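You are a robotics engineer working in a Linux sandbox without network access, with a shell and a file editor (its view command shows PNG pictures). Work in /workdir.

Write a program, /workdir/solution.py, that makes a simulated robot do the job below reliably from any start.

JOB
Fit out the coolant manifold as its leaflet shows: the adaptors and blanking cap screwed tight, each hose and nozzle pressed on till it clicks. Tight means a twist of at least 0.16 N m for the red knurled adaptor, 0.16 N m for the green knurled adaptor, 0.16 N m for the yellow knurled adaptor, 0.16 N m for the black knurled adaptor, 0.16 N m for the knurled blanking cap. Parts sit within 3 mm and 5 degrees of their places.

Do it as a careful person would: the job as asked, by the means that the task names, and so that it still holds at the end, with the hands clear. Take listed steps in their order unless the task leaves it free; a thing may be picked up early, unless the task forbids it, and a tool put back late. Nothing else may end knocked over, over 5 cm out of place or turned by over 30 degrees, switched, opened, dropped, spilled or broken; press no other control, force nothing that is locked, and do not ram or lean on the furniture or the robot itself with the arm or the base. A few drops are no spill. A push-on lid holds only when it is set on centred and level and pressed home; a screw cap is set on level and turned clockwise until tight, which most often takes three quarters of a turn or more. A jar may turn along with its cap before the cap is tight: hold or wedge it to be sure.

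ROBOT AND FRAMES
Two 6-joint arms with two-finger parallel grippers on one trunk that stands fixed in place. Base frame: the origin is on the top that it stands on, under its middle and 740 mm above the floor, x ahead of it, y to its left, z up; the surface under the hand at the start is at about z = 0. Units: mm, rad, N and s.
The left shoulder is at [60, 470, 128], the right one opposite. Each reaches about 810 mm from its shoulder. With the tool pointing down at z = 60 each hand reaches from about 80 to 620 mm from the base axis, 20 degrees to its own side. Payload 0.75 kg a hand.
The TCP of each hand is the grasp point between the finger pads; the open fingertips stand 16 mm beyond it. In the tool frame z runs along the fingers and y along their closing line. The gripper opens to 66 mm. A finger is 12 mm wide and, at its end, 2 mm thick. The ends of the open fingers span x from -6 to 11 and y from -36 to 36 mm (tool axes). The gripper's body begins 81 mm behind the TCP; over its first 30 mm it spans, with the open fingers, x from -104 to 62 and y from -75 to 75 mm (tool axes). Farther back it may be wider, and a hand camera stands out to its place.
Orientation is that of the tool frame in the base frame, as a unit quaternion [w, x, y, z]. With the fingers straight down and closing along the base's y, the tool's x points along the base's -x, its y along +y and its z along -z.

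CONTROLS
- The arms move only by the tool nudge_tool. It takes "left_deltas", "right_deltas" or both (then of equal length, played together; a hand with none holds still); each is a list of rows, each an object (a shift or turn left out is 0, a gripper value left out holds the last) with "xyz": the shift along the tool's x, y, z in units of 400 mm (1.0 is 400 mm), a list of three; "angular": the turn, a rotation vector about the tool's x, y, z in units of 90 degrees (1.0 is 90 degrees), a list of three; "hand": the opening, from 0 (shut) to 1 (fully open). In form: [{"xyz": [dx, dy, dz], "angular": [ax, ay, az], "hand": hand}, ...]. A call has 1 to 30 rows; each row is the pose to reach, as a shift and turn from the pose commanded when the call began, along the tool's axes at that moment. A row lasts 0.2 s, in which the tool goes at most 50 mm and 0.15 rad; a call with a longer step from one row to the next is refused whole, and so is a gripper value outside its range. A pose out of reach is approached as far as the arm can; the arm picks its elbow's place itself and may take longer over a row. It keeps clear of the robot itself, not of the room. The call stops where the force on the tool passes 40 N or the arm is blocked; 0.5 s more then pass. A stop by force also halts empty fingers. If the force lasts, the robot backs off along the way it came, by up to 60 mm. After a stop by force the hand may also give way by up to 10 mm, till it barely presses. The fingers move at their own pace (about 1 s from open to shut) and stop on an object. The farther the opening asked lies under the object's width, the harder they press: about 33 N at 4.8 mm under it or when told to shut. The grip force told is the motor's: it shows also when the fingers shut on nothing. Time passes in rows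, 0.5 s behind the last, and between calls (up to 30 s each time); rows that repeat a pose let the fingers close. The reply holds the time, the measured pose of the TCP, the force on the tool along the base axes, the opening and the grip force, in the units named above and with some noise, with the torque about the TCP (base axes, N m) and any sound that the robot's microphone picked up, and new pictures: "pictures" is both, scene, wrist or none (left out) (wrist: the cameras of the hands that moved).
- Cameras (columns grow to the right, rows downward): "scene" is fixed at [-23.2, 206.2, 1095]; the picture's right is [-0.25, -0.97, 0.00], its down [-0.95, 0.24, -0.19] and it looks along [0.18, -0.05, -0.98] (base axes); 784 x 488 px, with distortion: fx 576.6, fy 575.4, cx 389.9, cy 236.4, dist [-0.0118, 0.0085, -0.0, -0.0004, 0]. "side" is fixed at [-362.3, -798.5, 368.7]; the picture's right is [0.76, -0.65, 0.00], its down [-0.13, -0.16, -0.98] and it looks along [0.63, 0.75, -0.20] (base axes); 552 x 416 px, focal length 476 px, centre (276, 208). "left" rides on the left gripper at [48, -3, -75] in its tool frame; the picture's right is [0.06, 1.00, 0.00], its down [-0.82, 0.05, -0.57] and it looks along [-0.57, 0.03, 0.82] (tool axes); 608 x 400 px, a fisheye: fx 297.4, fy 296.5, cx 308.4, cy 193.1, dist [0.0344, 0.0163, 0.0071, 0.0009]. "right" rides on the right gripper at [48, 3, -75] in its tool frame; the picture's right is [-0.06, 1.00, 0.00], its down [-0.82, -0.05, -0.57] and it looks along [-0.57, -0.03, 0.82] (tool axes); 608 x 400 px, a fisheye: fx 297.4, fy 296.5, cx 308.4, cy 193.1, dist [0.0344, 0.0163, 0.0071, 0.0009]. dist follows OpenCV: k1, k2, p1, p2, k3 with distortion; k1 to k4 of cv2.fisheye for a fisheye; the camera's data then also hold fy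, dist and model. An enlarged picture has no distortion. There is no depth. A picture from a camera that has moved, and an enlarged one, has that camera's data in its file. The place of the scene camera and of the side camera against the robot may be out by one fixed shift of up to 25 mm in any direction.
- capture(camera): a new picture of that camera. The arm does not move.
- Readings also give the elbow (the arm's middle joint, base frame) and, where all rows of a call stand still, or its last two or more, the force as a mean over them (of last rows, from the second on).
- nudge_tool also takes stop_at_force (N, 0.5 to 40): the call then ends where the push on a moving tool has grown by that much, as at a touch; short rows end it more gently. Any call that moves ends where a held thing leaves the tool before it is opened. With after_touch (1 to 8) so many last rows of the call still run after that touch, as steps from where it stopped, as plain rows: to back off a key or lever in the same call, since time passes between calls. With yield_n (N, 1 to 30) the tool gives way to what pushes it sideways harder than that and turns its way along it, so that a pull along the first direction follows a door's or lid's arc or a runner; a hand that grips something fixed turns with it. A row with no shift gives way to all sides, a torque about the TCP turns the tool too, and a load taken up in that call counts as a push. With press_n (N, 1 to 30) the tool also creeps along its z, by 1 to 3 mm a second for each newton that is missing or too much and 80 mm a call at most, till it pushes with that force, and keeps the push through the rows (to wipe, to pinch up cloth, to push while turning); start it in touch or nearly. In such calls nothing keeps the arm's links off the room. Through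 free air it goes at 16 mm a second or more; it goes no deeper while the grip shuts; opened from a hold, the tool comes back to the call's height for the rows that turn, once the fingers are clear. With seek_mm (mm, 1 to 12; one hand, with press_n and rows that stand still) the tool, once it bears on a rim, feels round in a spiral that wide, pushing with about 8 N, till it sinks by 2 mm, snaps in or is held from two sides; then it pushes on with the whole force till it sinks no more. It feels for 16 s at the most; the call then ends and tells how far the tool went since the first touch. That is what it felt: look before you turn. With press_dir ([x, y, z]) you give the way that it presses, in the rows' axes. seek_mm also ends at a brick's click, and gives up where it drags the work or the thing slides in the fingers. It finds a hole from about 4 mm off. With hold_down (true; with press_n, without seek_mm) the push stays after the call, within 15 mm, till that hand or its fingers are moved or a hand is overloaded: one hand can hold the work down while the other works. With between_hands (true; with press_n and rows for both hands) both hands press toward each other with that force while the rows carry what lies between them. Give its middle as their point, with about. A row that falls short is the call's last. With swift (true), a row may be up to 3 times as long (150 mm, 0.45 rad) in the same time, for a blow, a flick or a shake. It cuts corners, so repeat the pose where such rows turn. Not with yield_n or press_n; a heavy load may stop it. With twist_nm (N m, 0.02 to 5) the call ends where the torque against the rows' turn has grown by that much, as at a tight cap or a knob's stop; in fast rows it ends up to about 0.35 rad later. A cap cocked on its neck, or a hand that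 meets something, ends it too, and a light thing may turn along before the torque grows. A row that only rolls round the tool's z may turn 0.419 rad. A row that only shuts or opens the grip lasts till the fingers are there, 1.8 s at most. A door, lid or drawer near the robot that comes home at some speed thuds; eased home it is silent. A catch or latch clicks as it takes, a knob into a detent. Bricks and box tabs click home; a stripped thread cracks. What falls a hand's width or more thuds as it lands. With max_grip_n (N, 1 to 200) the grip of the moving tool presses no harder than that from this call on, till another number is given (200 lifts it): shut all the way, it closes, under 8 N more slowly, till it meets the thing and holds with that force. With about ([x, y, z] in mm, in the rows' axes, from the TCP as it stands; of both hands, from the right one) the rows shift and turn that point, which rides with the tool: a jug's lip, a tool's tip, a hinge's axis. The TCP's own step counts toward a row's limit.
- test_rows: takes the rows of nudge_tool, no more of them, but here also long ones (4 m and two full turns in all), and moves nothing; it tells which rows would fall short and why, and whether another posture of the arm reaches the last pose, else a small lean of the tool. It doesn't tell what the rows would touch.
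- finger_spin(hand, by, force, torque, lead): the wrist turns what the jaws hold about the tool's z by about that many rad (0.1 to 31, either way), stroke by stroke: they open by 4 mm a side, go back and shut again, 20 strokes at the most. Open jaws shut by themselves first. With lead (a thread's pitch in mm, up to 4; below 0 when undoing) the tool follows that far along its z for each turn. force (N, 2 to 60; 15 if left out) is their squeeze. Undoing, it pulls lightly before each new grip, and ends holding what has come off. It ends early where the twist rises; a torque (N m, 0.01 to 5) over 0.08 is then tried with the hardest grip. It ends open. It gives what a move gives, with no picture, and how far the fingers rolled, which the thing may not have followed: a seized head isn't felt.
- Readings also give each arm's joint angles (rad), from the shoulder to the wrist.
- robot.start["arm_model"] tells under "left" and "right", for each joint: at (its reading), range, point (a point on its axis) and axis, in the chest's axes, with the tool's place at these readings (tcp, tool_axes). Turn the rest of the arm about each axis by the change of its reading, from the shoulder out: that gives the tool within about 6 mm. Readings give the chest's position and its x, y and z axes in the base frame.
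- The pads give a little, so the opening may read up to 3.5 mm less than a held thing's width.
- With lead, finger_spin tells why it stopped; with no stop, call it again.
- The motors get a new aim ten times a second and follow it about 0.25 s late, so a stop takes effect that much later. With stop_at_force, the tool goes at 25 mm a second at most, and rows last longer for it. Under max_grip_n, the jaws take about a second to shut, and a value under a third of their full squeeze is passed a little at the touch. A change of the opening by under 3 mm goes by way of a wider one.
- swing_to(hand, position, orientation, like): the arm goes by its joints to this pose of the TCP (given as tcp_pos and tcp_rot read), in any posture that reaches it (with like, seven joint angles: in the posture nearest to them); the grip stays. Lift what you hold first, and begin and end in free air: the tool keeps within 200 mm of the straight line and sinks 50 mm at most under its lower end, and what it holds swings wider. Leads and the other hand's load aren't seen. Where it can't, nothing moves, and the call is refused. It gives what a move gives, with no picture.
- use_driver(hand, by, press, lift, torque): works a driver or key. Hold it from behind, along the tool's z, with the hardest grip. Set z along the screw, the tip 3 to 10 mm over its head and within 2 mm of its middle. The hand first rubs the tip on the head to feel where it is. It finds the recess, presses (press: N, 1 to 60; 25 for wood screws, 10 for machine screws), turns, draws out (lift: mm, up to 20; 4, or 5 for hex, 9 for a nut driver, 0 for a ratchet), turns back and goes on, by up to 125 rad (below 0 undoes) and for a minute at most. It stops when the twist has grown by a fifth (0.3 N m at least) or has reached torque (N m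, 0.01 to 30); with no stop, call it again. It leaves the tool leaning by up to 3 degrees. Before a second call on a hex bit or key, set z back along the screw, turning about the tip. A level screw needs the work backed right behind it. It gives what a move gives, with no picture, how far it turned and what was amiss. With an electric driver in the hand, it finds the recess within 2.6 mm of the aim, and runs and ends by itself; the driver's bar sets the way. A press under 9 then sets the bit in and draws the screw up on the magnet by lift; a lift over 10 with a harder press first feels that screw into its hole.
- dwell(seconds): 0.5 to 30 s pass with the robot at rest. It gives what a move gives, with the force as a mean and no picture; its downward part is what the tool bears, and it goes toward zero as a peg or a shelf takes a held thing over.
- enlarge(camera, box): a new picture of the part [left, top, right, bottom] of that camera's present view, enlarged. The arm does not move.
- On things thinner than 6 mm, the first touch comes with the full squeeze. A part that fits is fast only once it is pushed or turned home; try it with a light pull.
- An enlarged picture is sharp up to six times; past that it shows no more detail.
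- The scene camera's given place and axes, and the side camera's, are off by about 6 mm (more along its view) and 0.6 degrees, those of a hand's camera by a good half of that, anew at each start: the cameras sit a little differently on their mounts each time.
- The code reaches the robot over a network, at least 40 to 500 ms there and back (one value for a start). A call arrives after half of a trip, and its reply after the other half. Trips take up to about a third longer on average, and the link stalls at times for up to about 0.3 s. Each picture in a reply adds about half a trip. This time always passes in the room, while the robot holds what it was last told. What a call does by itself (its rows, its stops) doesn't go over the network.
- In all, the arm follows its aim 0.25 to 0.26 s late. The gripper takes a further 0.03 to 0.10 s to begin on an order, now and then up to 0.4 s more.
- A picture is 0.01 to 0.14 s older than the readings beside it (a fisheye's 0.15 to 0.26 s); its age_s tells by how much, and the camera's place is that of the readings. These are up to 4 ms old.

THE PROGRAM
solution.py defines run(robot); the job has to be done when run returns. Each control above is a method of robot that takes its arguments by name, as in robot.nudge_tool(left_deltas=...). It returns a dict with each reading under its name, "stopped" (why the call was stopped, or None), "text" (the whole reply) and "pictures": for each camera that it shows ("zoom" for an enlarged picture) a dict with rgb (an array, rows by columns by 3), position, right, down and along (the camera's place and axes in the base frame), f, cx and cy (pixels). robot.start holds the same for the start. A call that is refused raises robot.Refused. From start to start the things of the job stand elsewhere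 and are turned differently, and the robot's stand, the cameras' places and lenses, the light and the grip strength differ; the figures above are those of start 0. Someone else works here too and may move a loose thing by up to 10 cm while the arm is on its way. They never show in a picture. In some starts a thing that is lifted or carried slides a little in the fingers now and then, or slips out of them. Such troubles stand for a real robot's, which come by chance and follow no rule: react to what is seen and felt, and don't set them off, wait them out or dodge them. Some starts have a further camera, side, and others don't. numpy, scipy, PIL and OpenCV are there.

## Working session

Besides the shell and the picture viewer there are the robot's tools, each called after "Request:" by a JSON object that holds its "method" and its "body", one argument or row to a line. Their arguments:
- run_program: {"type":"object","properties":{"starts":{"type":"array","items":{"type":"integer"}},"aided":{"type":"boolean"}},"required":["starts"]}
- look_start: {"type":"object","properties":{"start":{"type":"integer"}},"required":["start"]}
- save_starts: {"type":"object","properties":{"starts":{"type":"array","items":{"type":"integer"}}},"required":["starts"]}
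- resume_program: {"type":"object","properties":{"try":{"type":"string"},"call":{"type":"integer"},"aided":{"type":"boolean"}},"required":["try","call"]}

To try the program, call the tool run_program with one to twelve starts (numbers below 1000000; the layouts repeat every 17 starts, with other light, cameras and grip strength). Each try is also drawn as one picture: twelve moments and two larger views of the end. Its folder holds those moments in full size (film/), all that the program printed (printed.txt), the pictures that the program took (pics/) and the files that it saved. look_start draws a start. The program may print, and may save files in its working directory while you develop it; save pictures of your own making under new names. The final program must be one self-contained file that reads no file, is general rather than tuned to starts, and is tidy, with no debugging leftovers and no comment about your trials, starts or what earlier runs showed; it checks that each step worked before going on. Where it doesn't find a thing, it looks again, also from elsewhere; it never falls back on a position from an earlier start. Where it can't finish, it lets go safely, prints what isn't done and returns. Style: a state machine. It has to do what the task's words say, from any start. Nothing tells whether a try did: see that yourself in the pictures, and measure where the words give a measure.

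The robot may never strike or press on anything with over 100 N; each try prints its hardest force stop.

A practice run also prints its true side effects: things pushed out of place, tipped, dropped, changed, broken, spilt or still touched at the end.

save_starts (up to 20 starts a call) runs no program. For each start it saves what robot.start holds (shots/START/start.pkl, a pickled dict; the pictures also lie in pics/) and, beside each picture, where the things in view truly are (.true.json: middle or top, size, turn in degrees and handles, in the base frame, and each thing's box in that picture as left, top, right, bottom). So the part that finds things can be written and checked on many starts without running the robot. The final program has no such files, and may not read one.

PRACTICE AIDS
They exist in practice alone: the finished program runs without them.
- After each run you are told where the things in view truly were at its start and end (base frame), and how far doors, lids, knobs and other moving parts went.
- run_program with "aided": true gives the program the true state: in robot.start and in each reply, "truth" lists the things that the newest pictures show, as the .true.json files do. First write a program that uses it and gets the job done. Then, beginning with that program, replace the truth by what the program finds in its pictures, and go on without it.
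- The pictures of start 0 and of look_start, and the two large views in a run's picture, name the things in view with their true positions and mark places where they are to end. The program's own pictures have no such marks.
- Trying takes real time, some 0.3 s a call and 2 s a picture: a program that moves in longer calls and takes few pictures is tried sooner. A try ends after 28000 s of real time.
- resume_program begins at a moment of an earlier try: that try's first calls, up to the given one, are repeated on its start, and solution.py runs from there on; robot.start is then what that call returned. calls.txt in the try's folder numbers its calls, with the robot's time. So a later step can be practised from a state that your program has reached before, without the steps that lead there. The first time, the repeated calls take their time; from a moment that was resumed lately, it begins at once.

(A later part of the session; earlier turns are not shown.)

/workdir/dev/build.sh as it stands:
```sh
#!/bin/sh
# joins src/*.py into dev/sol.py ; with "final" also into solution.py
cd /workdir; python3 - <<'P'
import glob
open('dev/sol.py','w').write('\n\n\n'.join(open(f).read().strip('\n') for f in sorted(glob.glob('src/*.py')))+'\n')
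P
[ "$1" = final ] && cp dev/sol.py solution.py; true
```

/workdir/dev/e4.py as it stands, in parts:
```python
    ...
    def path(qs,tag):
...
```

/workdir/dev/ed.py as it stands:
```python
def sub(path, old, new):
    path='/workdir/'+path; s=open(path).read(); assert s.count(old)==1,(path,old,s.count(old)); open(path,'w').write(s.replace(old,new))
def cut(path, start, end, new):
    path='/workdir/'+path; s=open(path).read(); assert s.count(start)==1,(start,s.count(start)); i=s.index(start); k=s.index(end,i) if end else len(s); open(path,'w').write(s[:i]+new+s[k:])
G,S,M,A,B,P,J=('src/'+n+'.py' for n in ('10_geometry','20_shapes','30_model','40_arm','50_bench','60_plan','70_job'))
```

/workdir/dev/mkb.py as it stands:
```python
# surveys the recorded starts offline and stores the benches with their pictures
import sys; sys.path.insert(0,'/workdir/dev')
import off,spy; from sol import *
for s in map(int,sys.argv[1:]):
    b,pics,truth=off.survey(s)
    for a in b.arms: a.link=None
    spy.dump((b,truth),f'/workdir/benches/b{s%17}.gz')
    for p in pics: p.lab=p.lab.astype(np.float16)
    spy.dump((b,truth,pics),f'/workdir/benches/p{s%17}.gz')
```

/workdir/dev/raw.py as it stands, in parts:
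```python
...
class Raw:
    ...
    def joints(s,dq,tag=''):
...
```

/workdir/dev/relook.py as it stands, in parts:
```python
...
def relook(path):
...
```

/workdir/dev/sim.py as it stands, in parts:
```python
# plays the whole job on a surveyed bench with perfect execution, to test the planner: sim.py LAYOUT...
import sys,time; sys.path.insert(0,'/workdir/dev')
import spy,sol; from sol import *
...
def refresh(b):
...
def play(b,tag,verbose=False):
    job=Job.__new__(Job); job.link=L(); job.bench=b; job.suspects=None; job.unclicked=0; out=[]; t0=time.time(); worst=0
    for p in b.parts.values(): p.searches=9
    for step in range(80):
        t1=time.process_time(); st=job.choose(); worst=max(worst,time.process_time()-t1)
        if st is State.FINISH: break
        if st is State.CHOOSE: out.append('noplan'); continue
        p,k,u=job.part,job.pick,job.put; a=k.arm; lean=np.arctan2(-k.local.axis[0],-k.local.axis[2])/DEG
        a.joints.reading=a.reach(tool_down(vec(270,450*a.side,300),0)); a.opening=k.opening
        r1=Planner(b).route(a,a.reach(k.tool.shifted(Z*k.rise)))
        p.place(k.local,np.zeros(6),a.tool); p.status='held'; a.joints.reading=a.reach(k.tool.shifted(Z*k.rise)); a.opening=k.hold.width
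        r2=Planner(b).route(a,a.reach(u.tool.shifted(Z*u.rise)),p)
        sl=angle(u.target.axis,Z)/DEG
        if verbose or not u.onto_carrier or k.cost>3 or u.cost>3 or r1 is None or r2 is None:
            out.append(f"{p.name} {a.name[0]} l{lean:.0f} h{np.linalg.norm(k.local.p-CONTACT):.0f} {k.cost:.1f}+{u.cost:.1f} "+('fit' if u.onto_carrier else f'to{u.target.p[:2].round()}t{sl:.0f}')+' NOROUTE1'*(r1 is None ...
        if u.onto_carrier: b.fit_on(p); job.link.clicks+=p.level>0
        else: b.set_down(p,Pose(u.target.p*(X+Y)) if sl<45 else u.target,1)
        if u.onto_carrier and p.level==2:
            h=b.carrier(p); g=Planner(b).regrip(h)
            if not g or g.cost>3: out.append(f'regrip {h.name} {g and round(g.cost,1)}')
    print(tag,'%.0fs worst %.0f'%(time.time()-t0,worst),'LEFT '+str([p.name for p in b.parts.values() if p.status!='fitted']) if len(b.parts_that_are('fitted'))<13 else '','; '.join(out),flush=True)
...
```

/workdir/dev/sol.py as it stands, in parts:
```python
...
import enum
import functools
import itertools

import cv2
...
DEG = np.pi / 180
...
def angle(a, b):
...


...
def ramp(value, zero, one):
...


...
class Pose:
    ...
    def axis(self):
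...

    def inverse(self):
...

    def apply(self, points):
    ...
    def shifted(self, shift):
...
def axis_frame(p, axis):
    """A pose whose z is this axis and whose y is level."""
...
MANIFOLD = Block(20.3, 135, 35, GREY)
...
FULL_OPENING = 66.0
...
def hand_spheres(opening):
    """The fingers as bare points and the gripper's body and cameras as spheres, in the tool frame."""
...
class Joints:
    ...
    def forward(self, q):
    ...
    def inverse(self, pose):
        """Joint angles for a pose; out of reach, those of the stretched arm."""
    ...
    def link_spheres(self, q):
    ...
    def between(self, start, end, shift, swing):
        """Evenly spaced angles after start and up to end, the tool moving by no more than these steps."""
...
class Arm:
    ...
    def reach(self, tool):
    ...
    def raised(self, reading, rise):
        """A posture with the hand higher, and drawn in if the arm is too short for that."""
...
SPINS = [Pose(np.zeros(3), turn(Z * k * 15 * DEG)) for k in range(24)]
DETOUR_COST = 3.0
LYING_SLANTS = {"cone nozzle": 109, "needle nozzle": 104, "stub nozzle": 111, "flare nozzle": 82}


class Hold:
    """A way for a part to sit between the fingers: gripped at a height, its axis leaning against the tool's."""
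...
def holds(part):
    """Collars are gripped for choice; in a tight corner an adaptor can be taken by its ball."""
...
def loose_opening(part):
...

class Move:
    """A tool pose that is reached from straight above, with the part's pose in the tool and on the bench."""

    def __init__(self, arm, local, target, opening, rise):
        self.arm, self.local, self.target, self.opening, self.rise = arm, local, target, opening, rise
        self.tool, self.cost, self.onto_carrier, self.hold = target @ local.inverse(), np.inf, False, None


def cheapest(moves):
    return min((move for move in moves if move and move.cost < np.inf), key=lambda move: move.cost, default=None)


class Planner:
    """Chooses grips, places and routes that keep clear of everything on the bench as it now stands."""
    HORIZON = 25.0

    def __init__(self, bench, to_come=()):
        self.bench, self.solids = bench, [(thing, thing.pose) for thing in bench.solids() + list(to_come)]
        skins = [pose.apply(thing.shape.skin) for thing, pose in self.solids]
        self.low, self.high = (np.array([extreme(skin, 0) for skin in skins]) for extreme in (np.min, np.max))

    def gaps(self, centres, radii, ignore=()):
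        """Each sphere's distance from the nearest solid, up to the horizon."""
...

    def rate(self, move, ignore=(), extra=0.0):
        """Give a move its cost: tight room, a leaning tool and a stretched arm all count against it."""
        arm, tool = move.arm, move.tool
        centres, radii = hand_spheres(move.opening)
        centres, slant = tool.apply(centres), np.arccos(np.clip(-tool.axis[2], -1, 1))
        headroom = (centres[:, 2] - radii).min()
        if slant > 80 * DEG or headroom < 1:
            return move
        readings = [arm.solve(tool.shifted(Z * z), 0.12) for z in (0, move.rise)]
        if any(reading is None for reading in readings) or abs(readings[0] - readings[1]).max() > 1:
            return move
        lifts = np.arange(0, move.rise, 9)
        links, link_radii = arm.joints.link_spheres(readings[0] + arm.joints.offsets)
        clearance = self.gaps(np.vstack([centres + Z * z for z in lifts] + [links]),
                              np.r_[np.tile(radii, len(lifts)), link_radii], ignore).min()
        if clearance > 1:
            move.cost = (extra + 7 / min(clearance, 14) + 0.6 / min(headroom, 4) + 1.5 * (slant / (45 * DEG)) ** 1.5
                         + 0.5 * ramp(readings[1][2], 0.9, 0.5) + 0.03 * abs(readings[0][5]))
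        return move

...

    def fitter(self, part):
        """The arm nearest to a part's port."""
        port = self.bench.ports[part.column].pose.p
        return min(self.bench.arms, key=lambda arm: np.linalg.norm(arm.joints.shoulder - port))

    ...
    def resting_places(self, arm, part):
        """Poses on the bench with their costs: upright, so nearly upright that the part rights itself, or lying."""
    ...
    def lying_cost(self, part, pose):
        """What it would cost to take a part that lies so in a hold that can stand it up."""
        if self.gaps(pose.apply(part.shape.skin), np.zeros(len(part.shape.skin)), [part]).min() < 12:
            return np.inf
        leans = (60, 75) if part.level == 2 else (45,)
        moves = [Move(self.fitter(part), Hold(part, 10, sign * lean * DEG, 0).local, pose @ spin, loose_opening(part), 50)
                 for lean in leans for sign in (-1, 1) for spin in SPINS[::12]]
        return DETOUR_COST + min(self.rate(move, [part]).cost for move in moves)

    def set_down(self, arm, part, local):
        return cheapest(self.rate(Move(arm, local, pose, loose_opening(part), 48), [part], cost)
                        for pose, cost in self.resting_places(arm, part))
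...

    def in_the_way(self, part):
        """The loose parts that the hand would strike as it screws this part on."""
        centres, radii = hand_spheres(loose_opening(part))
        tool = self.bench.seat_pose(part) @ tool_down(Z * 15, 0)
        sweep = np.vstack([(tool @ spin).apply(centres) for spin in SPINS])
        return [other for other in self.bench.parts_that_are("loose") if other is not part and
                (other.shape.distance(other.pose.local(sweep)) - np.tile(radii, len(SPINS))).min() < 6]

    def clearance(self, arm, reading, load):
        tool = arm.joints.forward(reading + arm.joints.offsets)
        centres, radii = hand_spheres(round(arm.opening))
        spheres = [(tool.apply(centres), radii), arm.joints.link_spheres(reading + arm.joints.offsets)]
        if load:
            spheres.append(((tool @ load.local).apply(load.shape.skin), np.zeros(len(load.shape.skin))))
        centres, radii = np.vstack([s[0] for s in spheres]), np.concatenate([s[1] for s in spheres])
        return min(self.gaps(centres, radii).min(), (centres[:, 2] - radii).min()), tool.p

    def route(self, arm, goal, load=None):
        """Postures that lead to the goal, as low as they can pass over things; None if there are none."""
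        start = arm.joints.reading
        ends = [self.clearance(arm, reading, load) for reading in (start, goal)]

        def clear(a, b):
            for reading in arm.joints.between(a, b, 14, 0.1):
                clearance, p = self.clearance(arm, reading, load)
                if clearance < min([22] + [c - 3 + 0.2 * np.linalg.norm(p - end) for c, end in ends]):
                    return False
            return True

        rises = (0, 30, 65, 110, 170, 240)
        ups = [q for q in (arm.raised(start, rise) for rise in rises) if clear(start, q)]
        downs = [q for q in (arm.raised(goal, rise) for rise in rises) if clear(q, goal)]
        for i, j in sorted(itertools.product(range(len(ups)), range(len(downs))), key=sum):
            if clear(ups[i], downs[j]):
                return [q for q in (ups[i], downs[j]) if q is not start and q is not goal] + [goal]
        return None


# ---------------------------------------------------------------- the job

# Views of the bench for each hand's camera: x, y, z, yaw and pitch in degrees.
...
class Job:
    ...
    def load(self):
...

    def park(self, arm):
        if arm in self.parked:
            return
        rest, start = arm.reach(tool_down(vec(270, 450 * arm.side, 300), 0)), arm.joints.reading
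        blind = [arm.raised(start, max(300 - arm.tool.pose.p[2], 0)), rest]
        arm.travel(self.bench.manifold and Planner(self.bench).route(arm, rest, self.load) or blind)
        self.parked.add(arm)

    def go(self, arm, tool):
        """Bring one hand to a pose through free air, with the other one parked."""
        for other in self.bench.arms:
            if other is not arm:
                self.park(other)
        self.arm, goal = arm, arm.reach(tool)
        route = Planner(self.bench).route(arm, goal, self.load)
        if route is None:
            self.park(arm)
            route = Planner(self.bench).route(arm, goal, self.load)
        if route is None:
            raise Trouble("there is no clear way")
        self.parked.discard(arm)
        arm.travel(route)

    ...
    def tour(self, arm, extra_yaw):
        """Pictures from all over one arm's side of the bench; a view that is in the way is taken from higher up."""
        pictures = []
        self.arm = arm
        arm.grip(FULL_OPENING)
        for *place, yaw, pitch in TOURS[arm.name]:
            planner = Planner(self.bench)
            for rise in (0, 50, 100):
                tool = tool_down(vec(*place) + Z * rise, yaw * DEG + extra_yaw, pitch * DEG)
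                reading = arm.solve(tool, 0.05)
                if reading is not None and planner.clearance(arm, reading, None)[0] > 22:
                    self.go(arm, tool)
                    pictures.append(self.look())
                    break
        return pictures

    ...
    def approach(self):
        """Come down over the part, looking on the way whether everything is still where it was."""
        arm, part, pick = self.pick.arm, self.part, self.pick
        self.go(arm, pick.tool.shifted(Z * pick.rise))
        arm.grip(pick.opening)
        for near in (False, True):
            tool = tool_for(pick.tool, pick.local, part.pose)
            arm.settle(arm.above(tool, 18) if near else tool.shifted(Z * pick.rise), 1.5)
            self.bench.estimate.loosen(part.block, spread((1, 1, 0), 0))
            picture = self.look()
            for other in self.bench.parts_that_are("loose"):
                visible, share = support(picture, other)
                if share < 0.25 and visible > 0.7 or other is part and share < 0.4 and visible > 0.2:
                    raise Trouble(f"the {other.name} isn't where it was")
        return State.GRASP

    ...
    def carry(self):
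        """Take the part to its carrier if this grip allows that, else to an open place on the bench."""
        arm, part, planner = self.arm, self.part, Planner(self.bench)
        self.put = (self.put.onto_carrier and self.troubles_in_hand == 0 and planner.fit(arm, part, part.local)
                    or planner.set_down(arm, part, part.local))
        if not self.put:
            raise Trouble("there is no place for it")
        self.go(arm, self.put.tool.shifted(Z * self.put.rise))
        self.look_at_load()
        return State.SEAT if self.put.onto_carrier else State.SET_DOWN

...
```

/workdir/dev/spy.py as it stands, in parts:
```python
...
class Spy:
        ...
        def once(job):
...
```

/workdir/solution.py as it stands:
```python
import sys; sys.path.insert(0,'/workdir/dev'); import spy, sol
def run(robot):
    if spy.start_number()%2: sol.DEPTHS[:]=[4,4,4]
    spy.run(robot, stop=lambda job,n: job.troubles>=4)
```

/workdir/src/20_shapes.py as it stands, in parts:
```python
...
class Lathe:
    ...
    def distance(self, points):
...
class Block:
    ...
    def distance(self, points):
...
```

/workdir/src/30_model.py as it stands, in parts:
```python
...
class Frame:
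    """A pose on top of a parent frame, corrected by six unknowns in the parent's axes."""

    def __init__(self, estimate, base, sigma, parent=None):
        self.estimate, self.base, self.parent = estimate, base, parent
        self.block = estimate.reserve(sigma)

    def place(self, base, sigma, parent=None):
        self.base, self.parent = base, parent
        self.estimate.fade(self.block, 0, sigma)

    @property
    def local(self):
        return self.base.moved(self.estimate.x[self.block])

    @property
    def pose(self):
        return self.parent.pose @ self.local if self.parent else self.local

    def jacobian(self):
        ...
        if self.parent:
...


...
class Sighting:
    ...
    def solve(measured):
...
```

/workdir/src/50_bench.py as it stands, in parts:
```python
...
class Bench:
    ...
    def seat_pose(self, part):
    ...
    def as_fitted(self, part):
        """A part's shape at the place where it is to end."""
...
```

```bash
cd /workdir; cat > /tmp/e.py <<'P'
import sys; sys.path.insert(0,'/workdir/dev')
from ed import *
sub(G,"import functools\n","import functools\nimport heapq\n")
cut(P,"class Move:","class Planner:",'''class Move:
    """A tool pose that is reached from straight above, with the part's pose in the tool and on the bench."""

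    def __init__(self, arm, local, target, opening, cost=0.0):
        self.arm, self.local, self.target, self.opening = arm, local, target, opening
        self.tool, self.rise, self.hold, self.onto_carrier = target @ local.inverse(), 48.0, None, False
        self.slant = np.arccos(np.clip(-self.tool.axis[2], -1, 1))
        self.cost = cost + 1.5 * (self.slant / (45 * DEG)) ** 1.5


''')
cut(P,"    def rate(self","    def fitter(self",'''    def tightness(self, move, ignore):
        """What little room and a stretched arm add to a move's cost; None if it can't be made."""
        arm, tool = move.arm, move.tool
        centres, radii = hand_spheres(move.opening)
        centres = tool.apply(centres)
        headroom = (centres[:, 2] - radii).min()
        if move.slant > 80 * DEG or headroom < 1:
            return None
        readings = [arm.solve(tool.shifted(Z * z), 0.12) for z in (0, move.rise)]
        if any(reading is None for reading in readings) or abs(readings[0] - readings[1]).max() > 1:
            return None
        clearance = self.gaps(centres, radii, ignore).min()
        if clearance > 1:
            lifts = np.arange(9, move.rise, 9)
            links, link_radii = arm.joints.link_spheres(readings[0] + arm.joints.offsets)
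            clearance = min(clearance, self.gaps(np.vstack([centres + Z * z for z in lifts] + [links]),
                                                 np.r_[np.tile(radii, len(lifts)), link_radii], ignore).min())
        if clearance <= 1:
            return None
        return (max(7 / clearance - 0.5, 0) + max(0.6 / headroom - 0.15, 0)
                + 0.5 * ramp(readings[1][2], 0.9, 0.5) + 0.03 * abs(readings[0][5]))

    def ranked(self, moves, ignore=(), limit=np.inf):
        """The moves that can be made, the cheapest first; each is checked only when its turn could come."""
        queue = sorted((move.cost, k, False, move) for k, move in enumerate(moves))
        while queue and queue[0][0] < limit:
            _, k, checked, move = heapq.heappop(queue)
            if checked:
                yield move
            elif (tightness := self.tightness(move, ignore)) is not None:
                move.cost += tightness
                heapq.heappush(queue, (move.cost, k, True, move))

    def best(self, moves, part, limit=np.inf):
        """The cheapest of these moves with the part in the hand."""
        return next(self.ranked(moves, [part], limit), None)

    def picks(self, part, limit=np.inf):
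        """The ways to take a part, the best first, each arm and hold once."""
        pose, top, moves, seen = axis_frame(part.pose.p, part.pose.axis), self.bench.top(part), [], set()
        for arm, hold, spin in itertools.product(self.bench.arms, holds(part), SPINS):
            widths = [2 * part.shape.radius] + [hold.width] * (not hold.firm)
            for width, room in itertools.product(widths, (20, 10)):
                move = Move(arm, hold.local, pose @ spin, width + room, hold.cost)
                move.rise, move.hold = max(50, top + 34 - move.tool.p[2]), hold
                moves.append(move)
        for move in self.ranked(moves, limit=limit):
            if (move.arm, move.hold) not in seen:
                seen.add((move.arm, move.hold))
                yield move

    def regrip(self, part):
        """The best grip on a part that sits on its carrier, with the shut fingers clear of the rest of the stack."""
        centres, radii = hand_spheres(2 * part.shape.r[0] - 3)
        return next((move for move in self.picks(part)
                     if self.gaps(move.tool.apply(centres), radii, [part]).min() > 2), None)

    def fit(self, arm, part, local, limit=np.inf):
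        """Onto the carrier; a hand that leans far can't be steered finely."""
        seat, steep = self.bench.seat_pose(part), 6 * ramp(angle(local.axis, -Z), 50 * DEG, 60 * DEG)
        move = self.best((Move(arm, local, seat @ spin, loose_opening(part), steep) for spin in SPINS), part, limit)
        if move:
            move.onto_carrier = True
        return move

''')
cut(P,"        moves = [Move(self.fitter(part)","    def in_the_way",'''        move = self.best((Move(self.fitter(part), Hold(part, 10, sign * lean * DEG, 0).local, pose @ spin,
                               loose_opening(part)) for lean in leans for sign in (-1, 1) for spin in SPINS[::12]), part)
        return DETOUR_COST + move.cost if move else np.inf

    def set_down(self, arm, part, local, limit=np.inf):
        return self.best((Move(arm, local, pose, loose_opening(part), cost)
                          for pose, cost in self.resting_places(arm, part)), part, limit)

    def plan(self, part, aside=False):
        """The best grip for taking a part to its place or, by a detour or to put it aside, to the bench."""
        best, best_cost = (None, None), np.inf
        for onward, detour in ((self.fit, 0), (self.set_down, DETOUR_COST))[aside:]:
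            for pick in self.picks(part, best_cost - detour):
                limit = best_cost - detour - pick.cost
                if limit <= 0:
                    break
                move = (pick.hold.firm or detour) and onward(pick.arm, part, pick.local, limit)
                if move:
                    best, best_cost = (pick, move), pick.cost + move.cost + detour
        return best

    def gets_hemmed_in(self, part):
        """Whether a part beside the manifold will be much harder to take by the time that its turn comes."""
        bench = self.bench
        if MANIFOLD.distance(bench.manifold.pose.local(part.middle)) > 50:
            return False
        to_come = [bench.as_fitted(other) for other in bench.parts.values()
                   if other.status != "fitted" and other.level <= part.level and other is not part]
        now = next(self.picks(part, 6), None)
        return bool(now) and not any(Planner(bench, to_come).picks(part, max(now.cost + 0.7, 1.9)))

''')
cut(P,"    def route(self",None,'''    def route(self, arm, goal, load=None):
        """Postures that lead to the goal, as low as they can pass over things; None if there are none."""
        start = arm.joints.reading
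        ends = [self.clearance(arm, reading, load) for reading in (start, goal)]

        def clear(a, b):
            for reading in arm.joints.between(a, b, 14, 0.1):
                clearance, p = self.clearance(arm, reading, load)
                if clearance < min([margin] + [c - 3 + widening * np.linalg.norm(p - end) for c, end in ends]):
                    return False
            return True

        rises = (0, 30, 65, 110, 170, 240)
        for margin, widening in ((22, 0.2), (15, 0.06), (10, 0.02)):
            ups = [q for q in (arm.raised(start, rise) for rise in rises) if clear(start, q)]
            downs = [q for q in (arm.raised(goal, rise) for rise in rises) if clear(q, goal)]
            for i, j in sorted(itertools.product(range(len(ups)), range(len(downs))), key=sum):
                if clear(ups[i], downs[j]):
                    corners = [q for q in (ups[i], downs[j]) if q is not start and q is not goal] + [goal]
                    pace = (500, 9) if margin > 20 else (20, 0.1)
                    return [q for a, b in zip([start] + corners, corners) for q in arm.joints.between(a, b, *pace)]
        return None
''')
P
python3 /tmp/e.py && dev/build.sh; sed -i 's/k.cost>3 or u.cost>3/k.cost>2.4 or u.cost>2.4/; s/g.cost>3/g.cost>2.4/' dev/sim.py
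export OMP_NUM_THREADS=1 OPENBLAS_NUM_THREADS=1; (python3 dev/sim.py 0 1 2 3 4 5 6 7 8 > /tmp/a.txt 2>&1 &  python3 dev/sim.py 9 10 11 12 13 14 15 16 > /tmp/b.txt 2>&1; wait); cat /tmp/a.txt /tmp/b.txt
```

```text
0 8s worst 1  
1 10s worst 1  long hose r l90 h25 0.5+5.1 to[ 180. -184.]t90
2 15s worst 2  stub nozzle r l-0 h12 2.9+0.6 to[245.  15.]t0
3 25s worst 3  
4 24s worst 3  cone nozzle r l-0 h10 0.2+0.7 to[200. -45.]t0
5 25s worst 3  longest hose r l-0 h25 0.5+0.6 to[245. -30.]t0; stub nozzle r l-120 h10 0.3+4.7 to[ 170. -289.]t111; stub nozzle r l-60 h10 2.1+2.6 to[ 169. -298.]t12; cone nozzle r l-0 h10 0.2+0.7 to[200. -30.]t0
6 38s worst 4  
7 12s worst 2  
8 31s worst 3  needle nozzle r l30 h12 2.4+1.0 fit NOROUTE2
9 17s worst 2 LEFT ['stub nozzle'] medium hose r l90 h25 0.5+5.2 to[140. -71.]t90; stub nozzle r l105 h10 0.3+4.6 to[ 110. -296.]t111; stub nozzle r l105 h10 0.3+4.6 to[ 110. -296.]t111; stub nozzle r l105 h10 0.3+4.6 to[ 110. -296.]t111; stub nozzle r l105 h10 0.3+4.6 to[ 110. -296.]t111; stub nozzle r l105 h10 0.3+4.6 to[ 110. -296.]t111; stub nozzle r l105 h10 0.3+4.6 to[ 110. -296.]t111; stub nozzle r l105 h10 0.3+4.6 to[ 110. -296.]t111; stub nozzle r l105 h10 0.3+4.6 to[ 110. -296.]t111
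10 11s worst 1  cone nozzle r l120 h10 0.4+5.0 to[191. -60.]t109; cone nozzle l l-60 h10 2.0+2.6 to[187. -42.]t12
11 18s worst 3  stub nozzle l l15 h10 1.3+0.9 to[185. 135.]t0; black adaptor l l-0 h15 3.2+0.0 fit
12 10s worst 1  red adaptor l l-60 h10 2.3+2.7 to[200. 147.]t12; short hose r l-90 h10 0.9+5.0 to[ 170. -278.]t90
13 18s worst 2 LEFT ['needle nozzle'] needle nozzle r l120 h10 1.4+4.9 to[200. -69.]t104; needle nozzle r l105 h10 0.2+4.3 to[200. -69.]t104; needle nozzle r l105 h10 0.2+4.3 to[200. -69.]t104; needle nozzle r l105 h10 0.2+4.3 to[200. -69.]t104; needle nozzle r l105 h10 0.2+4.3 to[200. -69.]t104; needle nozzle r l105 h10 0.2+4.3 to[200. -69.]t104; needle nozzle r l105 h10 0.2+4.3 to[200. -69.]t104; needle nozzle r l105 h10 0.2+4.3 to[200. -69.]t104
14 28s worst 4  stub nozzle r l-0 h12 1.2+0.6 to[215.  30.]t0; yellow adaptor l l-15 h15 3.7+0.3 fit; longest hose l l45 h25 2.5+1.6 fit; cone nozzle r l-0 h10 0.3+0.7 to[200. -30.]t0
15 11s worst 1  
16 14s worst 2  
```

```bash
cd /workdir; cat > /tmp/e.py <<'P'
import sys; sys.path.insert(0,'/workdir/dev')
from ed import *
cut(P,"        leans = (60, 75) if","    def set_down(self",'''        leans = (60, 75) if part.level == 2 else (45,)
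        next_holds = [Hold(part, 10, sign * lean * DEG, lean / 12 - 2) for lean in leans for sign in (-1, 1)]
        move = self.best((Move(self.fitter(part), hold.local, pose @ spin, loose_opening(part), hold.cost)
                          for hold in next_holds for spin in SPINS[::12]), part)
        return DETOUR_COST + part.tries + move.cost if move else np.inf

''')
P
python3 /tmp/e.py && dev/build.sh; python3 dev/sim.py 9 13; cat > /tmp/d.py <<'P'
import sys; sys.path.insert(0,'/workdir/dev')
import sim,spy; from sol import *
r0=Planner.route
def route(s,arm,goal,load=None):
    r=r0(s,arm,goal,load)
    if r is None:
        st=arm.joints.reading; print(st.round(2),goal.round(2))
        for q in (st,goal): print([(round(s.clearance(arm,arm.raised(q,z),load)[0],1),s.clearance(arm,arm.raised(q,z),load)[1].round().tolist()) for z in (0,15,30,65,110,170,240)])
    return r
Planner.route=route
b,truth=spy.load('/workdir/benches/b8.gz'); sim.refresh(b); sim.play(b,8)
P
python3 /tmp/d.py | sed 's/np.float64//g'
```

```text
9 15s worst 2  medium hose r l-75 h25 0.9+9.3 fit; stub nozzle r l-75 h10 1.5+3.9 to[ 110. -280.]t24
13 13s worst 2  needle nozzle r l120 h10 1.4+8.5 to[188. -66.]t104; needle nozzle l l60 h10 1.7+2.7 to[188. -40.]t12
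[ 0.8  0.9  0.6  0.6  1.8 -1.9] [1.1 0.5 1.  0.  1.1 0.1]
[((17.4), [382.0, -25.0, 84.0]), ((17.5), [382.0, -24.0, 99.0]), ((14.8), [380.0, -27.0, 114.0]), ((4.1), [372.0, -34.0, 149.0]), ((25.0), [360.0, -46.0, 194.0]), ((25.0), [338.0, -66.0, 255.0]), ((25.0), [303.0, -98.0, 326.0])]
[((25.0), [338.0, 70.0, 186.0]), ((25.0), [339.0, 70.0, 201.0]), ((25.0), [339.0, 69.0, 216.0]), ((25.0), [339.0, 69.0, 251.0]), ((25.0), [331.0, 52.0, 296.0]), ((25.0), [309.0, 9.0, 357.0]), ((25.0), [274.0, -60.0, 427.0])]
8 33s worst 4  needle nozzle r l30 h12 2.4+1.0 fit NOROUTE2
```

```bash
cd /workdir; cat > /tmp/e.py <<'P'
import sys; sys.path.insert(0,'/workdir/dev')
from ed import *
sub(P,"6 * ramp(angle(local.axis, -Z)","10 * ramp(angle(local.axis, -Z)")
sub(P,'''                if move:
                    best, best_cost''','''                if move and self.route(pick.arm, pick.arm.reach(pick.start), pick.arm.reach(move.start),
                                       pick.opening, pick.local.apply(part.shape.skin)):
                    best, best_cost''')
sub(P,'''** 1.5


class Planner''','''** 1.5

    @property
    def start(self):
        return self.tool.shifted(Z * self.rise)


class Planner''')
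sub(P,"readings = [arm.solve(tool.shifted(Z * z), 0.12) for z in (0, move.rise)]","readings = [arm.solve(pose, 0.12) for pose in (tool, move.start)]")
cut(P,"    def clearance(self","        rises = (0",'''    def clearance(self, arm, reading, opening, load=NO_LOAD):
        """How near the arm, with the points of a load in its tool frame, is to anything; and where the tool is."""
        tool = arm.joints.forward(reading + arm.joints.offsets)
        hand, hand_radii = hand_spheres(round(opening))
        links, link_radii = arm.joints.link_spheres(reading + arm.joints.offsets)
        centres = np.vstack([tool.apply(hand), links, tool.apply(load)])
        radii = np.r_[hand_radii, link_radii, np.zeros(len(load))]
        return min(self.gaps(centres, radii).min(), (centres[:, 2] - radii).min()), tool.p

    def route(self, arm, start, goal, opening, load):
        """Postures that lead to the goal, as low as they can pass over things; None if there are none."""
        ends = [self.clearance(arm, reading, opening, load) for reading in (start, goal)]

        def clear(a, b):
            for reading in arm.joints.between(a, b, 14, 0.1):
                clearance, p = self.clearance(arm, reading, opening, load)
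                if clearance < min([margin] + [c - 3 + widening * np.linalg.norm(p - end) for c, end in ends]):
                    return False
            return True

''')
sub(P,"DETOUR_COST = 3.0\n","DETOUR_COST = 3.0\nNO_LOAD = np.zeros((0, 3))\n")
sub(J,'''    def park(self, arm):''','''    def route(self, arm, goal):
        load = self.load.local.apply(self.load.shape.skin) if self.load and arm is self.arm else NO_LOAD
        return Planner(self.bench).route(arm, arm.joints.reading, goal, arm.opening, load)

    def park(self, arm):''')
sub(J,"self.bench.manifold and Planner(self.bench).route(arm, rest, self.load) or blind","self.bench.manifold and self.route(arm, rest) or blind")
cut(J,"        route = Planner(self.bench).route(arm, goal, self.load)\n        if route is None:\n            self.park","        if route is None:\n            raise",'''        route = self.route(arm, goal)
        if route is None:
            self.park(arm)
            route = self.route(arm, goal)
''')
sub(J,"planner.clearance(arm, reading, None)[0]","planner.clearance(arm, reading, FULL_OPENING)[0]")
sub(J,"self.go(arm, pick.tool.shifted(Z * pick.rise))","self.go(arm, pick.start)")
sub(J,"self.go(arm, self.put.tool.shifted(Z * self.put.rise))","self.go(arm, self.put.start)")
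sub('dev/sim.py',"Planner(b).route(a,a.reach(k.tool.shifted(Z*k.rise)))","Planner(b).route(a,a.joints.reading,a.reach(k.start),k.opening,NO_LOAD)")
sub('dev/sim.py',"Planner(b).route(a,a.reach(u.tool.shifted(Z*u.rise)),p)","Planner(b).route(a,a.joints.reading,a.reach(u.start),k.opening,k.local.apply(p.shape.skin))")
P
python3 /tmp/e.py && dev/build.sh; export OMP_NUM_THREADS=1 OPENBLAS_NUM_THREADS=1; (python3 dev/sim.py 1 2 5 6 8 > /tmp/a.txt 2>&1 &  python3 dev/sim.py 9 10 11 12 13 14 > /tmp/b.txt 2>&1; wait); cat /tmp/a.txt /tmp/b.txt
```

```text
1 12s worst 2  long hose r l75 h42 2.1+3.9 to[245. -75.]t0
2 16s worst 2  stub nozzle r l-0 h12 2.9+0.6 to[245.  15.]t0
5 26s worst 3  longest hose r l-0 h25 0.5+0.6 to[245. -30.]t0; stub nozzle r l75 h10 3.6+3.9 to[ 165. -300.]t24; cone nozzle r l-0 h10 0.2+0.7 to[200. -30.]t0
6 40s worst 4  
8 36s worst 4  needle nozzle r l45 h12 5.6+1.7 fit
9 17s worst 2  medium hose r l90 h25 0.5+7.0 to[140. -71.]t90; stub nozzle r l-75 h10 1.5+3.9 to[ 110. -280.]t24
10 15s worst 3  cone nozzle r l120 h10 0.4+8.7 to[215.  -9.]t109; cone nozzle r l75 h10 1.2+3.8 to[209. -19.]t24
11 20s worst 3  stub nozzle l l15 h10 1.3+0.9 to[185. 135.]t0; black adaptor l l-0 h15 3.2+0.0 fit
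12 12s worst 2  red adaptor l l-60 h10 2.3+2.7 to[200. 147.]t12; short hose r l-90 h10 0.9+6.8 to[ 170. -278.]t90
13 15s worst 2  needle nozzle r l120 h10 1.4+8.5 to[188. -66.]t104; needle nozzle l l60 h10 1.7+2.7 to[188. -40.]t12
14 29s worst 4  stub nozzle r l-0 h12 1.2+0.6 to[215.  30.]t0; yellow adaptor l l-15 h15 3.7+0.3 fit; longest hose l l45 h25 2.5+1.6 fit; cone nozzle r l-0 h10 0.3+0.7 to[200. -30.]t0
```

```bash
cd /workdir; cat > /tmp/e.py <<'P'
import sys; sys.path.insert(0,'/workdir/dev')
from ed import *
sub(P,"max(now.cost + 0.7, 1.9)","max(now.cost + 0.3, 1.3)")
sub(P,'''        centres = tool.apply(centres)
        headroom''','''        centres, radii = tool.apply(centres), radii + 4 * (radii > 0)
        headroom''')
P
python3 /tmp/e.py && dev/build.sh; export OMP_NUM_THREADS=1 OPENBLAS_NUM_THREADS=1; (python3 dev/sim.py 1 2 3 4 5 6 8 > /tmp/a.txt 2>&1 &  python3 dev/sim.py 9 10 11 12 13 14 > /tmp/b.txt 2>&1; wait); cat /tmp/a.txt /tmp/b.txt
cat > solution.py <<'P'
import sys; sys.path.insert(0,'/workdir/dev'); import spy, sol
def run(robot):
    spy.run(robot, stop=lambda job,n: job.troubles>=5)
P
```

```text
1 12s worst 2  long hose r l90 h25 0.5+6.9 to[ 180. -184.]t90
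2 17s worst 3  stub nozzle r l-0 h12 2.9+0.6 to[245.  15.]t0
3 28s worst 3  
4 16s worst 2  stub nozzle r l-0 h10 0.6+0.6 to[170.   0.]t0; cone nozzle r l-0 h10 0.2+0.7 to[200. -45.]t0
5 17s worst 2  needle nozzle l l-15 h10 0.6+0.9 to[155. 105.]t0; longest hose r l-0 h25 0.5+0.6 to[245. -30.]t0; stub nozzle r l-120 h10 0.3+8.6 to[ 181. -300.]t111; stub nozzle r l-60 h10 2.1+2.6 to[ 169. -298.]t12; cone nozzle r l-0 h10 0.2+0.7 to[200. -30.]t0
6 33s worst 4  needle nozzle l l15 h12 1.1+0.8 to[245.  75.]t0
8 22s worst 4  needle nozzle r l-0 h15 1.8+0.6 to[230. -30.]t0
9 18s worst 2  medium hose r l-90 h25 0.5+7.0 to[200.  71.]t90; stub nozzle r l-75 h15 2.7+3.8 to[ 110. -280.]t24
10 13s worst 1  cone nozzle r l-120 h10 0.5+8.9 to[191. -60.]t109; cone nozzle l l-60 h10 2.0+2.7 to[227. -28.]t12
11 21s worst 3  stub nozzle l l15 h10 1.3+0.9 to[185. 135.]t0; black adaptor l l-0 h15 3.2+0.0 fit
12 13s worst 2  red adaptor l l-60 h10 2.3+2.8 to[198. 192.]t12; short hose r l-90 h10 0.9+6.8 to[ 192. -300.]t90
13 16s worst 2  needle nozzle r l120 h10 1.4+8.5 to[188. -66.]t104; needle nozzle l l60 h10 1.7+2.7 to[188. -40.]t12
14 32s worst 4  stub nozzle r l-0 h12 1.2+0.6 to[215.  30.]t0; yellow adaptor l l-15 h15 3.7+0.3 fit; longest hose r l-0 h25 0.5+0.7 to[185. -45.]t0; cone nozzle r l-0 h10 0.3+0.7 to[200. -30.]t0
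```

Request:
{"method": "run_program", "body": {
  "starts": [35,39,42,43,44,45],
  "aided": true
}}

```text
start 35: the program ran to its end; ended at 1118 s after 596 calls; force stops 2, the hardest at 45 N; side effects: none; picture: runs/031_start35/film.png
truly, at the start (base frame, mm): red knurled adaptor middle [400.0, 58.0, 16.0], turned 116.0 degrees; longest hose middle [483.0, -158.0, 60.0], turned -87.0 degrees; cone nozzle middle [477.0, -34.0, 18.0], turned -128.0 degrees; green knurled adaptor middle [510.0, 317.0, 16.0], turned -80.0 degrees; medium hose middle [247.0, -4.0, 30.0], turned -37.0 degrees; needle nozzle middle [354.0, -290.0, 25.0], turned -144.0 degrees; yellow knurled adaptor middle [504.0, 29.0, 16.0], turned -86.0 degrees; short hose middle [297.0, -191.0, 34.0], turned 125.0 degrees; flare nozzle middle [447.0, 55.0, 18.0], turned 11.0 degrees; black knurled adaptor middle [241.0, 149.0, 16.0], turned 175.0 degrees; long hose middle [421.0, -92.0, 10.0], turned -178.0 degrees; stub nozzle middle [275.0, -297.0, 12.0], turned 33.0 degrees; knurled blanking cap middle [168.0, 248.0, 9.0], turned 67.0 degrees; hose board middle [394.0, -192.0, 10.0], turned -87.0 degrees; coolant header leaflet middle [629.0, 20.0, 133.0], turned -90.0 degrees; fittings board middle [377.0, 255.0, 9.0], turned -92.0 degrees
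truly, at the end (base frame, mm): red knurled adaptor middle [335.0, 128.0, 58.0], turned 63.0 degrees; longest hose middle [483.0, -158.0, 60.0], turned -87.0 degrees; cone nozzle middle [477.0, -34.0, 18.0], turned -128.0 degrees; green knurled adaptor middle [335.0, 74.0, 58.0], turned -156.0 degrees; medium hose middle [247.0, -4.0, 30.0], turned -37.0 degrees; needle nozzle middle [354.0, -290.0, 25.0], turned -144.0 degrees; yellow knurled adaptor middle [335.0, -34.0, 58.0], turned -85.0 degrees; short hose middle [297.0, -191.0, 34.0], turned 125.0 degrees; flare nozzle middle [447.0, 55.0, 18.0], turned 11.0 degrees; black knurled adaptor middle [335.0, -88.0, 58.0], turned 26.0 degrees; long hose middle [421.0, -92.0, 10.0], turned -178.0 degrees; stub nozzle middle [275.0, -297.0, 12.0], turned 33.0 degrees; knurled blanking cap middle [335.0, 20.0, 51.0], turned 63.0 degrees; fittings board middle [377.0, 255.0, 9.0], turned -92.0 degrees; blue spacer middle [290.0, -465.0, 20.0], turned -90.0 degrees; red spacer middle [290.0, -385.0, 21.0], turned -90.0 degrees
screw, green adaptor: stopped in row 6 (left hand): the arm was blocked (hand on something outside); the comma
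screw, green adaptor: stopped in row 4 (left hand): the force on the tool passed its limit at 45 N (the readin
screw, green adaptor: stopped in row 9 (left hand): the held thing left the tool; the commanded pose is now th
screw, green adaptor: stopped in row 8 (left hand): the held thing left the tool; the commanded pose is now th
screw, green adaptor: stopped in row 7 (left hand): the force on the tool passed its limit at 41 N (the readin
calls 596 t 1117.6 real 1440 fitted 4 clicks 0 pops 0 MB 268

start 39: the program ran to its end; ended at 1689 s after 1058 calls; force stops 0; side effects: none; picture: runs/031_start39/film.png
truly, at the start (base frame, mm): red knurled adaptor middle [180.0, -31.0, 16.0], turned 19.0 degrees; longest hose middle [369.0, -126.0, 60.0], turned -87.0 degrees; cone nozzle middle [481.0, -232.0, 18.0], turned -171.0 degrees; green knurled adaptor middle [270.0, 383.0, 16.0], turned -107.0 degrees; medium hose middle [450.0, 9.0, 30.0], turned 29.0 degrees; needle nozzle middle [292.0, 103.0, 25.0], turned -14.0 degrees; yellow knurled adaptor middle [465.0, 133.0, 16.0], turned -59.0 degrees; short hose middle [237.0, 144.0, 22.0], turned 83.0 degrees; flare nozzle middle [414.0, 89.0, 18.0], turned 130.0 degrees; black knurled adaptor middle [225.0, 188.0, 16.0], turned -36.0 degrees; long hose middle [227.0, 55.0, 39.0], turned -53.0 degrees; stub nozzle middle [214.0, -249.0, 11.0], turned 14.0 degrees; knurled blanking cap middle [173.0, 207.0, 9.0], turned 150.0 degrees; brass bush middle [375.0, -415.0, 26.0], turned -90.0 degrees; wheel arbor middle [455.0, -335.0, 104.0], turned -90.0 degrees; knurled nut middle [455.0, -415.0, 20.0], turned -90.0 degrees
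truly, at the end (base frame, mm): red knurled adaptor middle [335.0, 178.0, 58.0], turned 61.0 degrees; longest hose middle [335.0, 178.0, 113.0], turned -74.0 degrees; cone nozzle middle [335.0, 178.0, 171.0], turned -18.0 degrees; green knurled adaptor middle [335.0, 124.0, 58.0], turned -101.0 degrees; medium hose middle [335.0, 124.0, 95.0], turned 26.0 degrees; needle nozzle middle [335.0, 124.0, 143.0], turned -83.0 degrees; yellow knurled adaptor middle [335.0, 16.0, 58.0], turned -74.0 degrees; short hose middle [335.0, 16.0, 87.0], turned 86.0 degrees; flare nozzle middle [335.0, 16.0, 118.0], turned 59.0 degrees; black knurled adaptor middle [335.0, -38.0, 58.0], turned -34.0 degrees; long hose middle [335.0, -38.0, 104.0], turned -58.0 degrees; stub nozzle middle [335.0, -38.0, 147.0], turned 2.0 degrees; knurled blanking cap middle [335.0, 70.0, 51.0], turned 163.0 degrees; blue spacer middle [290.0, -415.0, 20.0], turned -90.0 degrees; brass bush middle [375.0, -415.0, 26.0], turned -90.0 degrees; red spacer middle [290.0, -335.0, 21.0], turned -90.0 degrees
grasp, blanking cap: stopped in row 8 (left hand): the held thing left the tool; the commanded pose is now the
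grasp, stub nozzle: the fingers met something
approach, cone nozzle: the cone nozzle isn't where it was
calls 1058 t 1689.2 real 1898 fitted 13 clicks 11 pops 3 MB 268

start 42: the program ran to its end; ended at 1573 s after 971 calls; force stops 1, the hardest at 40 N; side effects: none; picture: runs/031_start42/film.png
truly, at the start (base frame, mm): red knurled adaptor middle [460.0, 287.0, 28.0], turned -162.0 degrees; longest hose middle [336.0, -186.0, 60.0], turned -83.0 degrees; cone nozzle middle [244.0, -106.0, 18.0], turned -117.0 degrees; green knurled adaptor middle [240.0, 66.0, 16.0], turned -35.0 degrees; medium hose middle [181.0, -307.0, 30.0], turned 31.0 degrees; needle nozzle middle [373.0, -23.0, 25.0], turned -102.0 degrees; yellow knurled adaptor middle [162.0, 45.0, 16.0], turned -35.0 degrees; short hose middle [492.0, -33.0, 22.0], turned -139.0 degrees; flare nozzle middle [451.0, 118.0, 18.0], turned -173.0 degrees; black knurled adaptor middle [234.0, 369.0, 16.0], turned 68.0 degrees; long hose middle [374.0, -131.0, 39.0], turned 2.0 degrees; stub nozzle middle [480.0, -291.0, 12.0], turned 162.0 degrees; knurled blanking cap middle [379.0, 142.0, 12.0], turned 43.0 degrees; fittings board middle [371.0, 258.0, 9.0], turned -80.0 degrees; hose board middle [250.0, -227.0, 10.0], turned -83.0 degrees; address label middle [238.0, 650.0, 75.0], turned -90.0 degrees
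truly, at the end (base frame, mm): red knurled adaptor middle [335.0, 128.0, 58.0], turned 171.0 degrees; longest hose middle [335.0, 128.0, 113.0], turned 168.0 degrees; cone nozzle middle [335.0, 128.0, 171.0], turned -113.0 degrees; green knurled adaptor middle [335.0, 74.0, 58.0], turned -33.0 degrees; medium hose middle [335.0, 74.0, 95.0], turned 53.0 degrees; needle nozzle middle [335.0, 74.0, 143.0], turned 154.0 degrees; yellow knurled adaptor middle [335.0, -34.0, 58.0], turned -47.0 degrees; short hose middle [335.0, -34.0, 87.0], turned 144.0 degrees; flare nozzle middle [335.0, -34.0, 118.0], turned -79.0 degrees; black knurled adaptor middle [335.0, -88.0, 58.0], turned 81.0 degrees; long hose middle [335.0, -88.0, 104.0], turned 139.0 degrees; stub nozzle middle [335.0, -88.0, 147.0], turned -169.0 degrees; knurled blanking cap middle [335.0, 20.0, 51.0], turned -58.0 degrees; blue spacer middle [290.0, -465.0, 20.0], turned -90.0 degrees; red spacer middle [290.0, -385.0, 21.0], turned -90.0 degrees; brass bush middle [375.0, -465.0, 26.0], turned -90.0 degrees
approach, stub nozzle: stopped in row 14 (right hand): the force on the tool passed its limit at 40 N (the rea
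approach, stub nozzle: the stub nozzle isn't where it was
calls 971 t 1573.2 real 1796 fitted 13 clicks 12 pops 4 MB 266

start 43: the program ran to its end; ended at 1494 s after 936 calls; force stops 0; side effects: none; picture: runs/031_start43/film.png
truly, at the start (base frame, mm): red knurled adaptor middle [334.0, 281.0, 28.0], turned 96.0 degrees; longest hose middle [369.0, -143.0, 60.0], turned -90.0 degrees; cone nozzle middle [247.0, -164.0, 30.0], turned -32.0 degrees; green knurled adaptor middle [442.0, 194.0, 16.0], turned 5.0 degrees; medium hose middle [431.0, -187.0, 10.0], turned 92.0 degrees; needle nozzle middle [370.0, 84.0, 25.0], turned -39.0 degrees; yellow knurled adaptor middle [129.0, 239.0, 16.0], turned 63.0 degrees; short hose middle [292.0, -261.0, 22.0], turned -141.0 degrees; flare nozzle middle [143.0, -156.0, 18.0], turned 153.0 degrees; black knurled adaptor middle [348.0, 4.0, 16.0], turned -67.0 degrees; long hose middle [231.0, -70.0, 39.0], turned -118.0 degrees; stub nozzle middle [98.0, -214.0, 11.0], turned 69.0 degrees; knurled blanking cap middle [226.0, 51.0, 9.0], turned -108.0 degrees; wheel arbor middle [405.0, -335.0, 104.0], turned -90.0 degrees; knurled nut middle [405.0, -415.0, 20.0], turned -90.0 degrees; brass bush middle [325.0, -415.0, 26.0], turned -90.0 degrees
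truly, at the end (base frame, mm): red knurled adaptor middle [285.0, 178.0, 58.0], turned 92.0 degrees; longest hose middle [285.0, 178.0, 113.0], turned -138.0 degrees; cone nozzle middle [285.0, 178.0, 171.0], turned 117.0 degrees; green knurled adaptor middle [285.0, 124.0, 58.0], turned 10.0 degrees; medium hose middle [285.0, 124.0, 95.0], turned -71.0 degrees; needle nozzle middle [285.0, 124.0, 143.0], turned -73.0 degrees; yellow knurled adaptor middle [285.0, 16.0, 58.0], turned 72.0 degrees; short hose middle [285.0, 16.0, 87.0], turned 79.0 degrees; flare nozzle middle [285.0, 16.0, 118.0], turned 88.0 degrees; black knurled adaptor middle [285.0, -38.0, 58.0], turned -44.0 degrees; long hose middle [285.0, -38.0, 104.0], turned -103.0 degrees; stub nozzle middle [285.0, -38.0, 147.0], turned 46.0 degrees; knurled blanking cap middle [285.0, 70.0, 51.0], turned -150.0 degrees; brass bush middle [325.0, -415.0, 26.0], turned -90.0 degrees; blue spacer middle [240.0, -415.0, 20.0], turned -90.0 degrees; wheel arbor middle [405.0, -335.0, 104.0], turned -90.0 degrees
approach, black adaptor: the black adaptor isn't where it was
calls 936 t 1493.7 real 1768 fitted 13 clicks 12 pops 4 MB 253

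start 44: the program ran to its end; ended at 1522 s after 870 calls; force stops 0; side effects: none; picture: runs/031_start44/film.png
truly, at the start (base frame, mm): red knurled adaptor middle [514.0, 276.0, 16.0], turned 116.0 degrees; longest hose middle [440.0, -175.0, 60.0], turned -90.0 degrees; cone nozzle middle [530.0, -233.0, 9.0], turned 101.0 degrees; green knurled adaptor middle [184.0, 251.0, 16.0], turned 90.0 degrees; medium hose middle [423.0, 68.0, 30.0], turned -148.0 degrees; needle nozzle middle [442.0, -46.0, 25.0], turned 53.0 degrees; yellow knurled adaptor middle [216.0, 245.0, 13.0], turned 91.0 degrees; short hose middle [191.0, 70.0, 22.0], turned 111.0 degrees; flare nozzle middle [458.0, -300.0, 18.0], turned 99.0 degrees; black knurled adaptor middle [459.0, 166.0, 16.0], turned 88.0 degrees; long hose middle [287.0, -296.0, 39.0], turned 62.0 degrees; stub nozzle middle [210.0, -224.0, 12.0], turned -34.0 degrees; knurled blanking cap middle [192.0, -7.0, 9.0], turned 110.0 degrees; wheel arbor middle [455.0, -385.0, 104.0], turned -90.0 degrees; brass bush middle [375.0, -465.0, 26.0], turned -90.0 degrees; knurled nut middle [455.0, -465.0, 20.0], turned -90.0 degrees
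truly, at the end (base frame, mm): red knurled adaptor middle [335.0, 128.0, 58.0], turned 55.0 degrees; longest hose middle [335.0, 128.0, 113.0], turned -152.0 degrees; cone nozzle middle [335.0, 128.0, 171.0], turned -39.0 degrees; green knurled adaptor middle [335.0, 74.0, 58.0], turned 71.0 degrees; medium hose middle [335.0, 74.0, 95.0], turned -164.0 degrees; needle nozzle middle [335.0, 74.0, 143.0], turned -178.0 degrees; yellow knurled adaptor middle [335.0, -34.0, 58.0], turned -81.0 degrees; short hose middle [335.0, -34.0, 87.0], turned -22.0 degrees; flare nozzle middle [335.0, -34.0, 118.0], turned -169.0 degrees; black knurled adaptor middle [335.0, -88.0, 58.0], turned -159.0 degrees; long hose middle [335.0, -88.0, 104.0], turned 78.0 degrees; stub nozzle middle [335.0, -88.0, 147.0], turned 27.0 degrees; knurled blanking cap middle [335.0, 20.0, 51.0], turned 144.0 degrees; blue spacer middle [290.0, -465.0, 20.0], turned -90.0 degrees; red spacer middle [290.0, -385.0, 21.0], turned -90.0 degrees; brass bush middle [375.0, -465.0, 26.0], turned -90.0 degrees
calls 870 t 1521.4 real 1663 fitted 13 clicks 11 pops 3 MB 227

start 45: the program ran to its end; ended at 1262 s after 836 calls; force stops 0; side effects: none; picture: runs/031_start45/film.png
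truly, at the start (base frame, mm): red knurled adaptor middle [386.0, 118.0, 16.0], turned -56.0 degrees; longest hose middle [397.0, -108.0, 60.0], turned -84.0 degrees; cone nozzle middle [370.0, -29.0, 18.0], turned -66.0 degrees; green knurled adaptor middle [123.0, 202.0, 16.0], turned 27.0 degrees; medium hose middle [173.0, -29.0, 30.0], turned -77.0 degrees; needle nozzle middle [172.0, 49.0, 25.0], turned -5.0 degrees; yellow knurled adaptor middle [131.0, 321.0, 16.0], turned 113.0 degrees; short hose middle [434.0, 110.0, 22.0], turned -77.0 degrees; flare nozzle middle [208.0, 246.0, 18.0], turned -26.0 degrees; black knurled adaptor middle [319.0, 190.0, 16.0], turned -108.0 degrees; long hose middle [430.0, 40.0, 39.0], turned 161.0 degrees; stub nozzle middle [333.0, 89.0, 12.0], turned -176.0 degrees; knurled blanking cap middle [386.0, 22.0, 9.0], turned -173.0 degrees; knurled nut middle [405.0, -365.0, 20.0], turned -90.0 degrees; wheel pack leaflet middle [579.0, -510.0, 133.0], turned -90.0 degrees; brass bush middle [325.0, -365.0, 26.0], turned -90.0 degrees
truly, at the end (base frame, mm): red knurled adaptor middle [285.0, 228.0, 58.0], turned -54.0 degrees; longest hose middle [285.0, 228.0, 113.0], turned -63.0 degrees; cone nozzle middle [285.0, 228.0, 171.0], turned -167.0 degrees; green knurled adaptor middle [285.0, 174.0, 58.0], turned 47.0 degrees; medium hose middle [285.0, 174.0, 95.0], turned -56.0 degrees; needle nozzle middle [285.0, 174.0, 143.0], turned 24.0 degrees; yellow knurled adaptor middle [285.0, 66.0, 58.0], turned 123.0 degrees; short hose middle [285.0, 66.0, 87.0], turned -90.0 degrees; flare nozzle middle [285.0, 66.0, 118.0], turned 60.0 degrees; black knurled adaptor middle [285.0, 12.0, 58.0], turned 116.0 degrees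; long hose middle [285.0, 12.0, 104.0], turned -59.0 degrees; stub nozzle middle [285.0, 12.0, 147.0], turned -170.0 degrees; knurled blanking cap middle [285.0, 120.0, 51.0], turned 110.0 degrees; blue spacer middle [240.0, -365.0, 20.0], turned -90.0 degrees; brass bush middle [325.0, -365.0, 26.0], turned -90.0 degrees; fittings board middle [300.0, 345.0, 9.0], turned -90.0 degrees
approach, black adaptor: the black adaptor isn't where it was
calls 836 t 1262.3 real 1562 fitted 13 clicks 12 pops 4 MB 255
```

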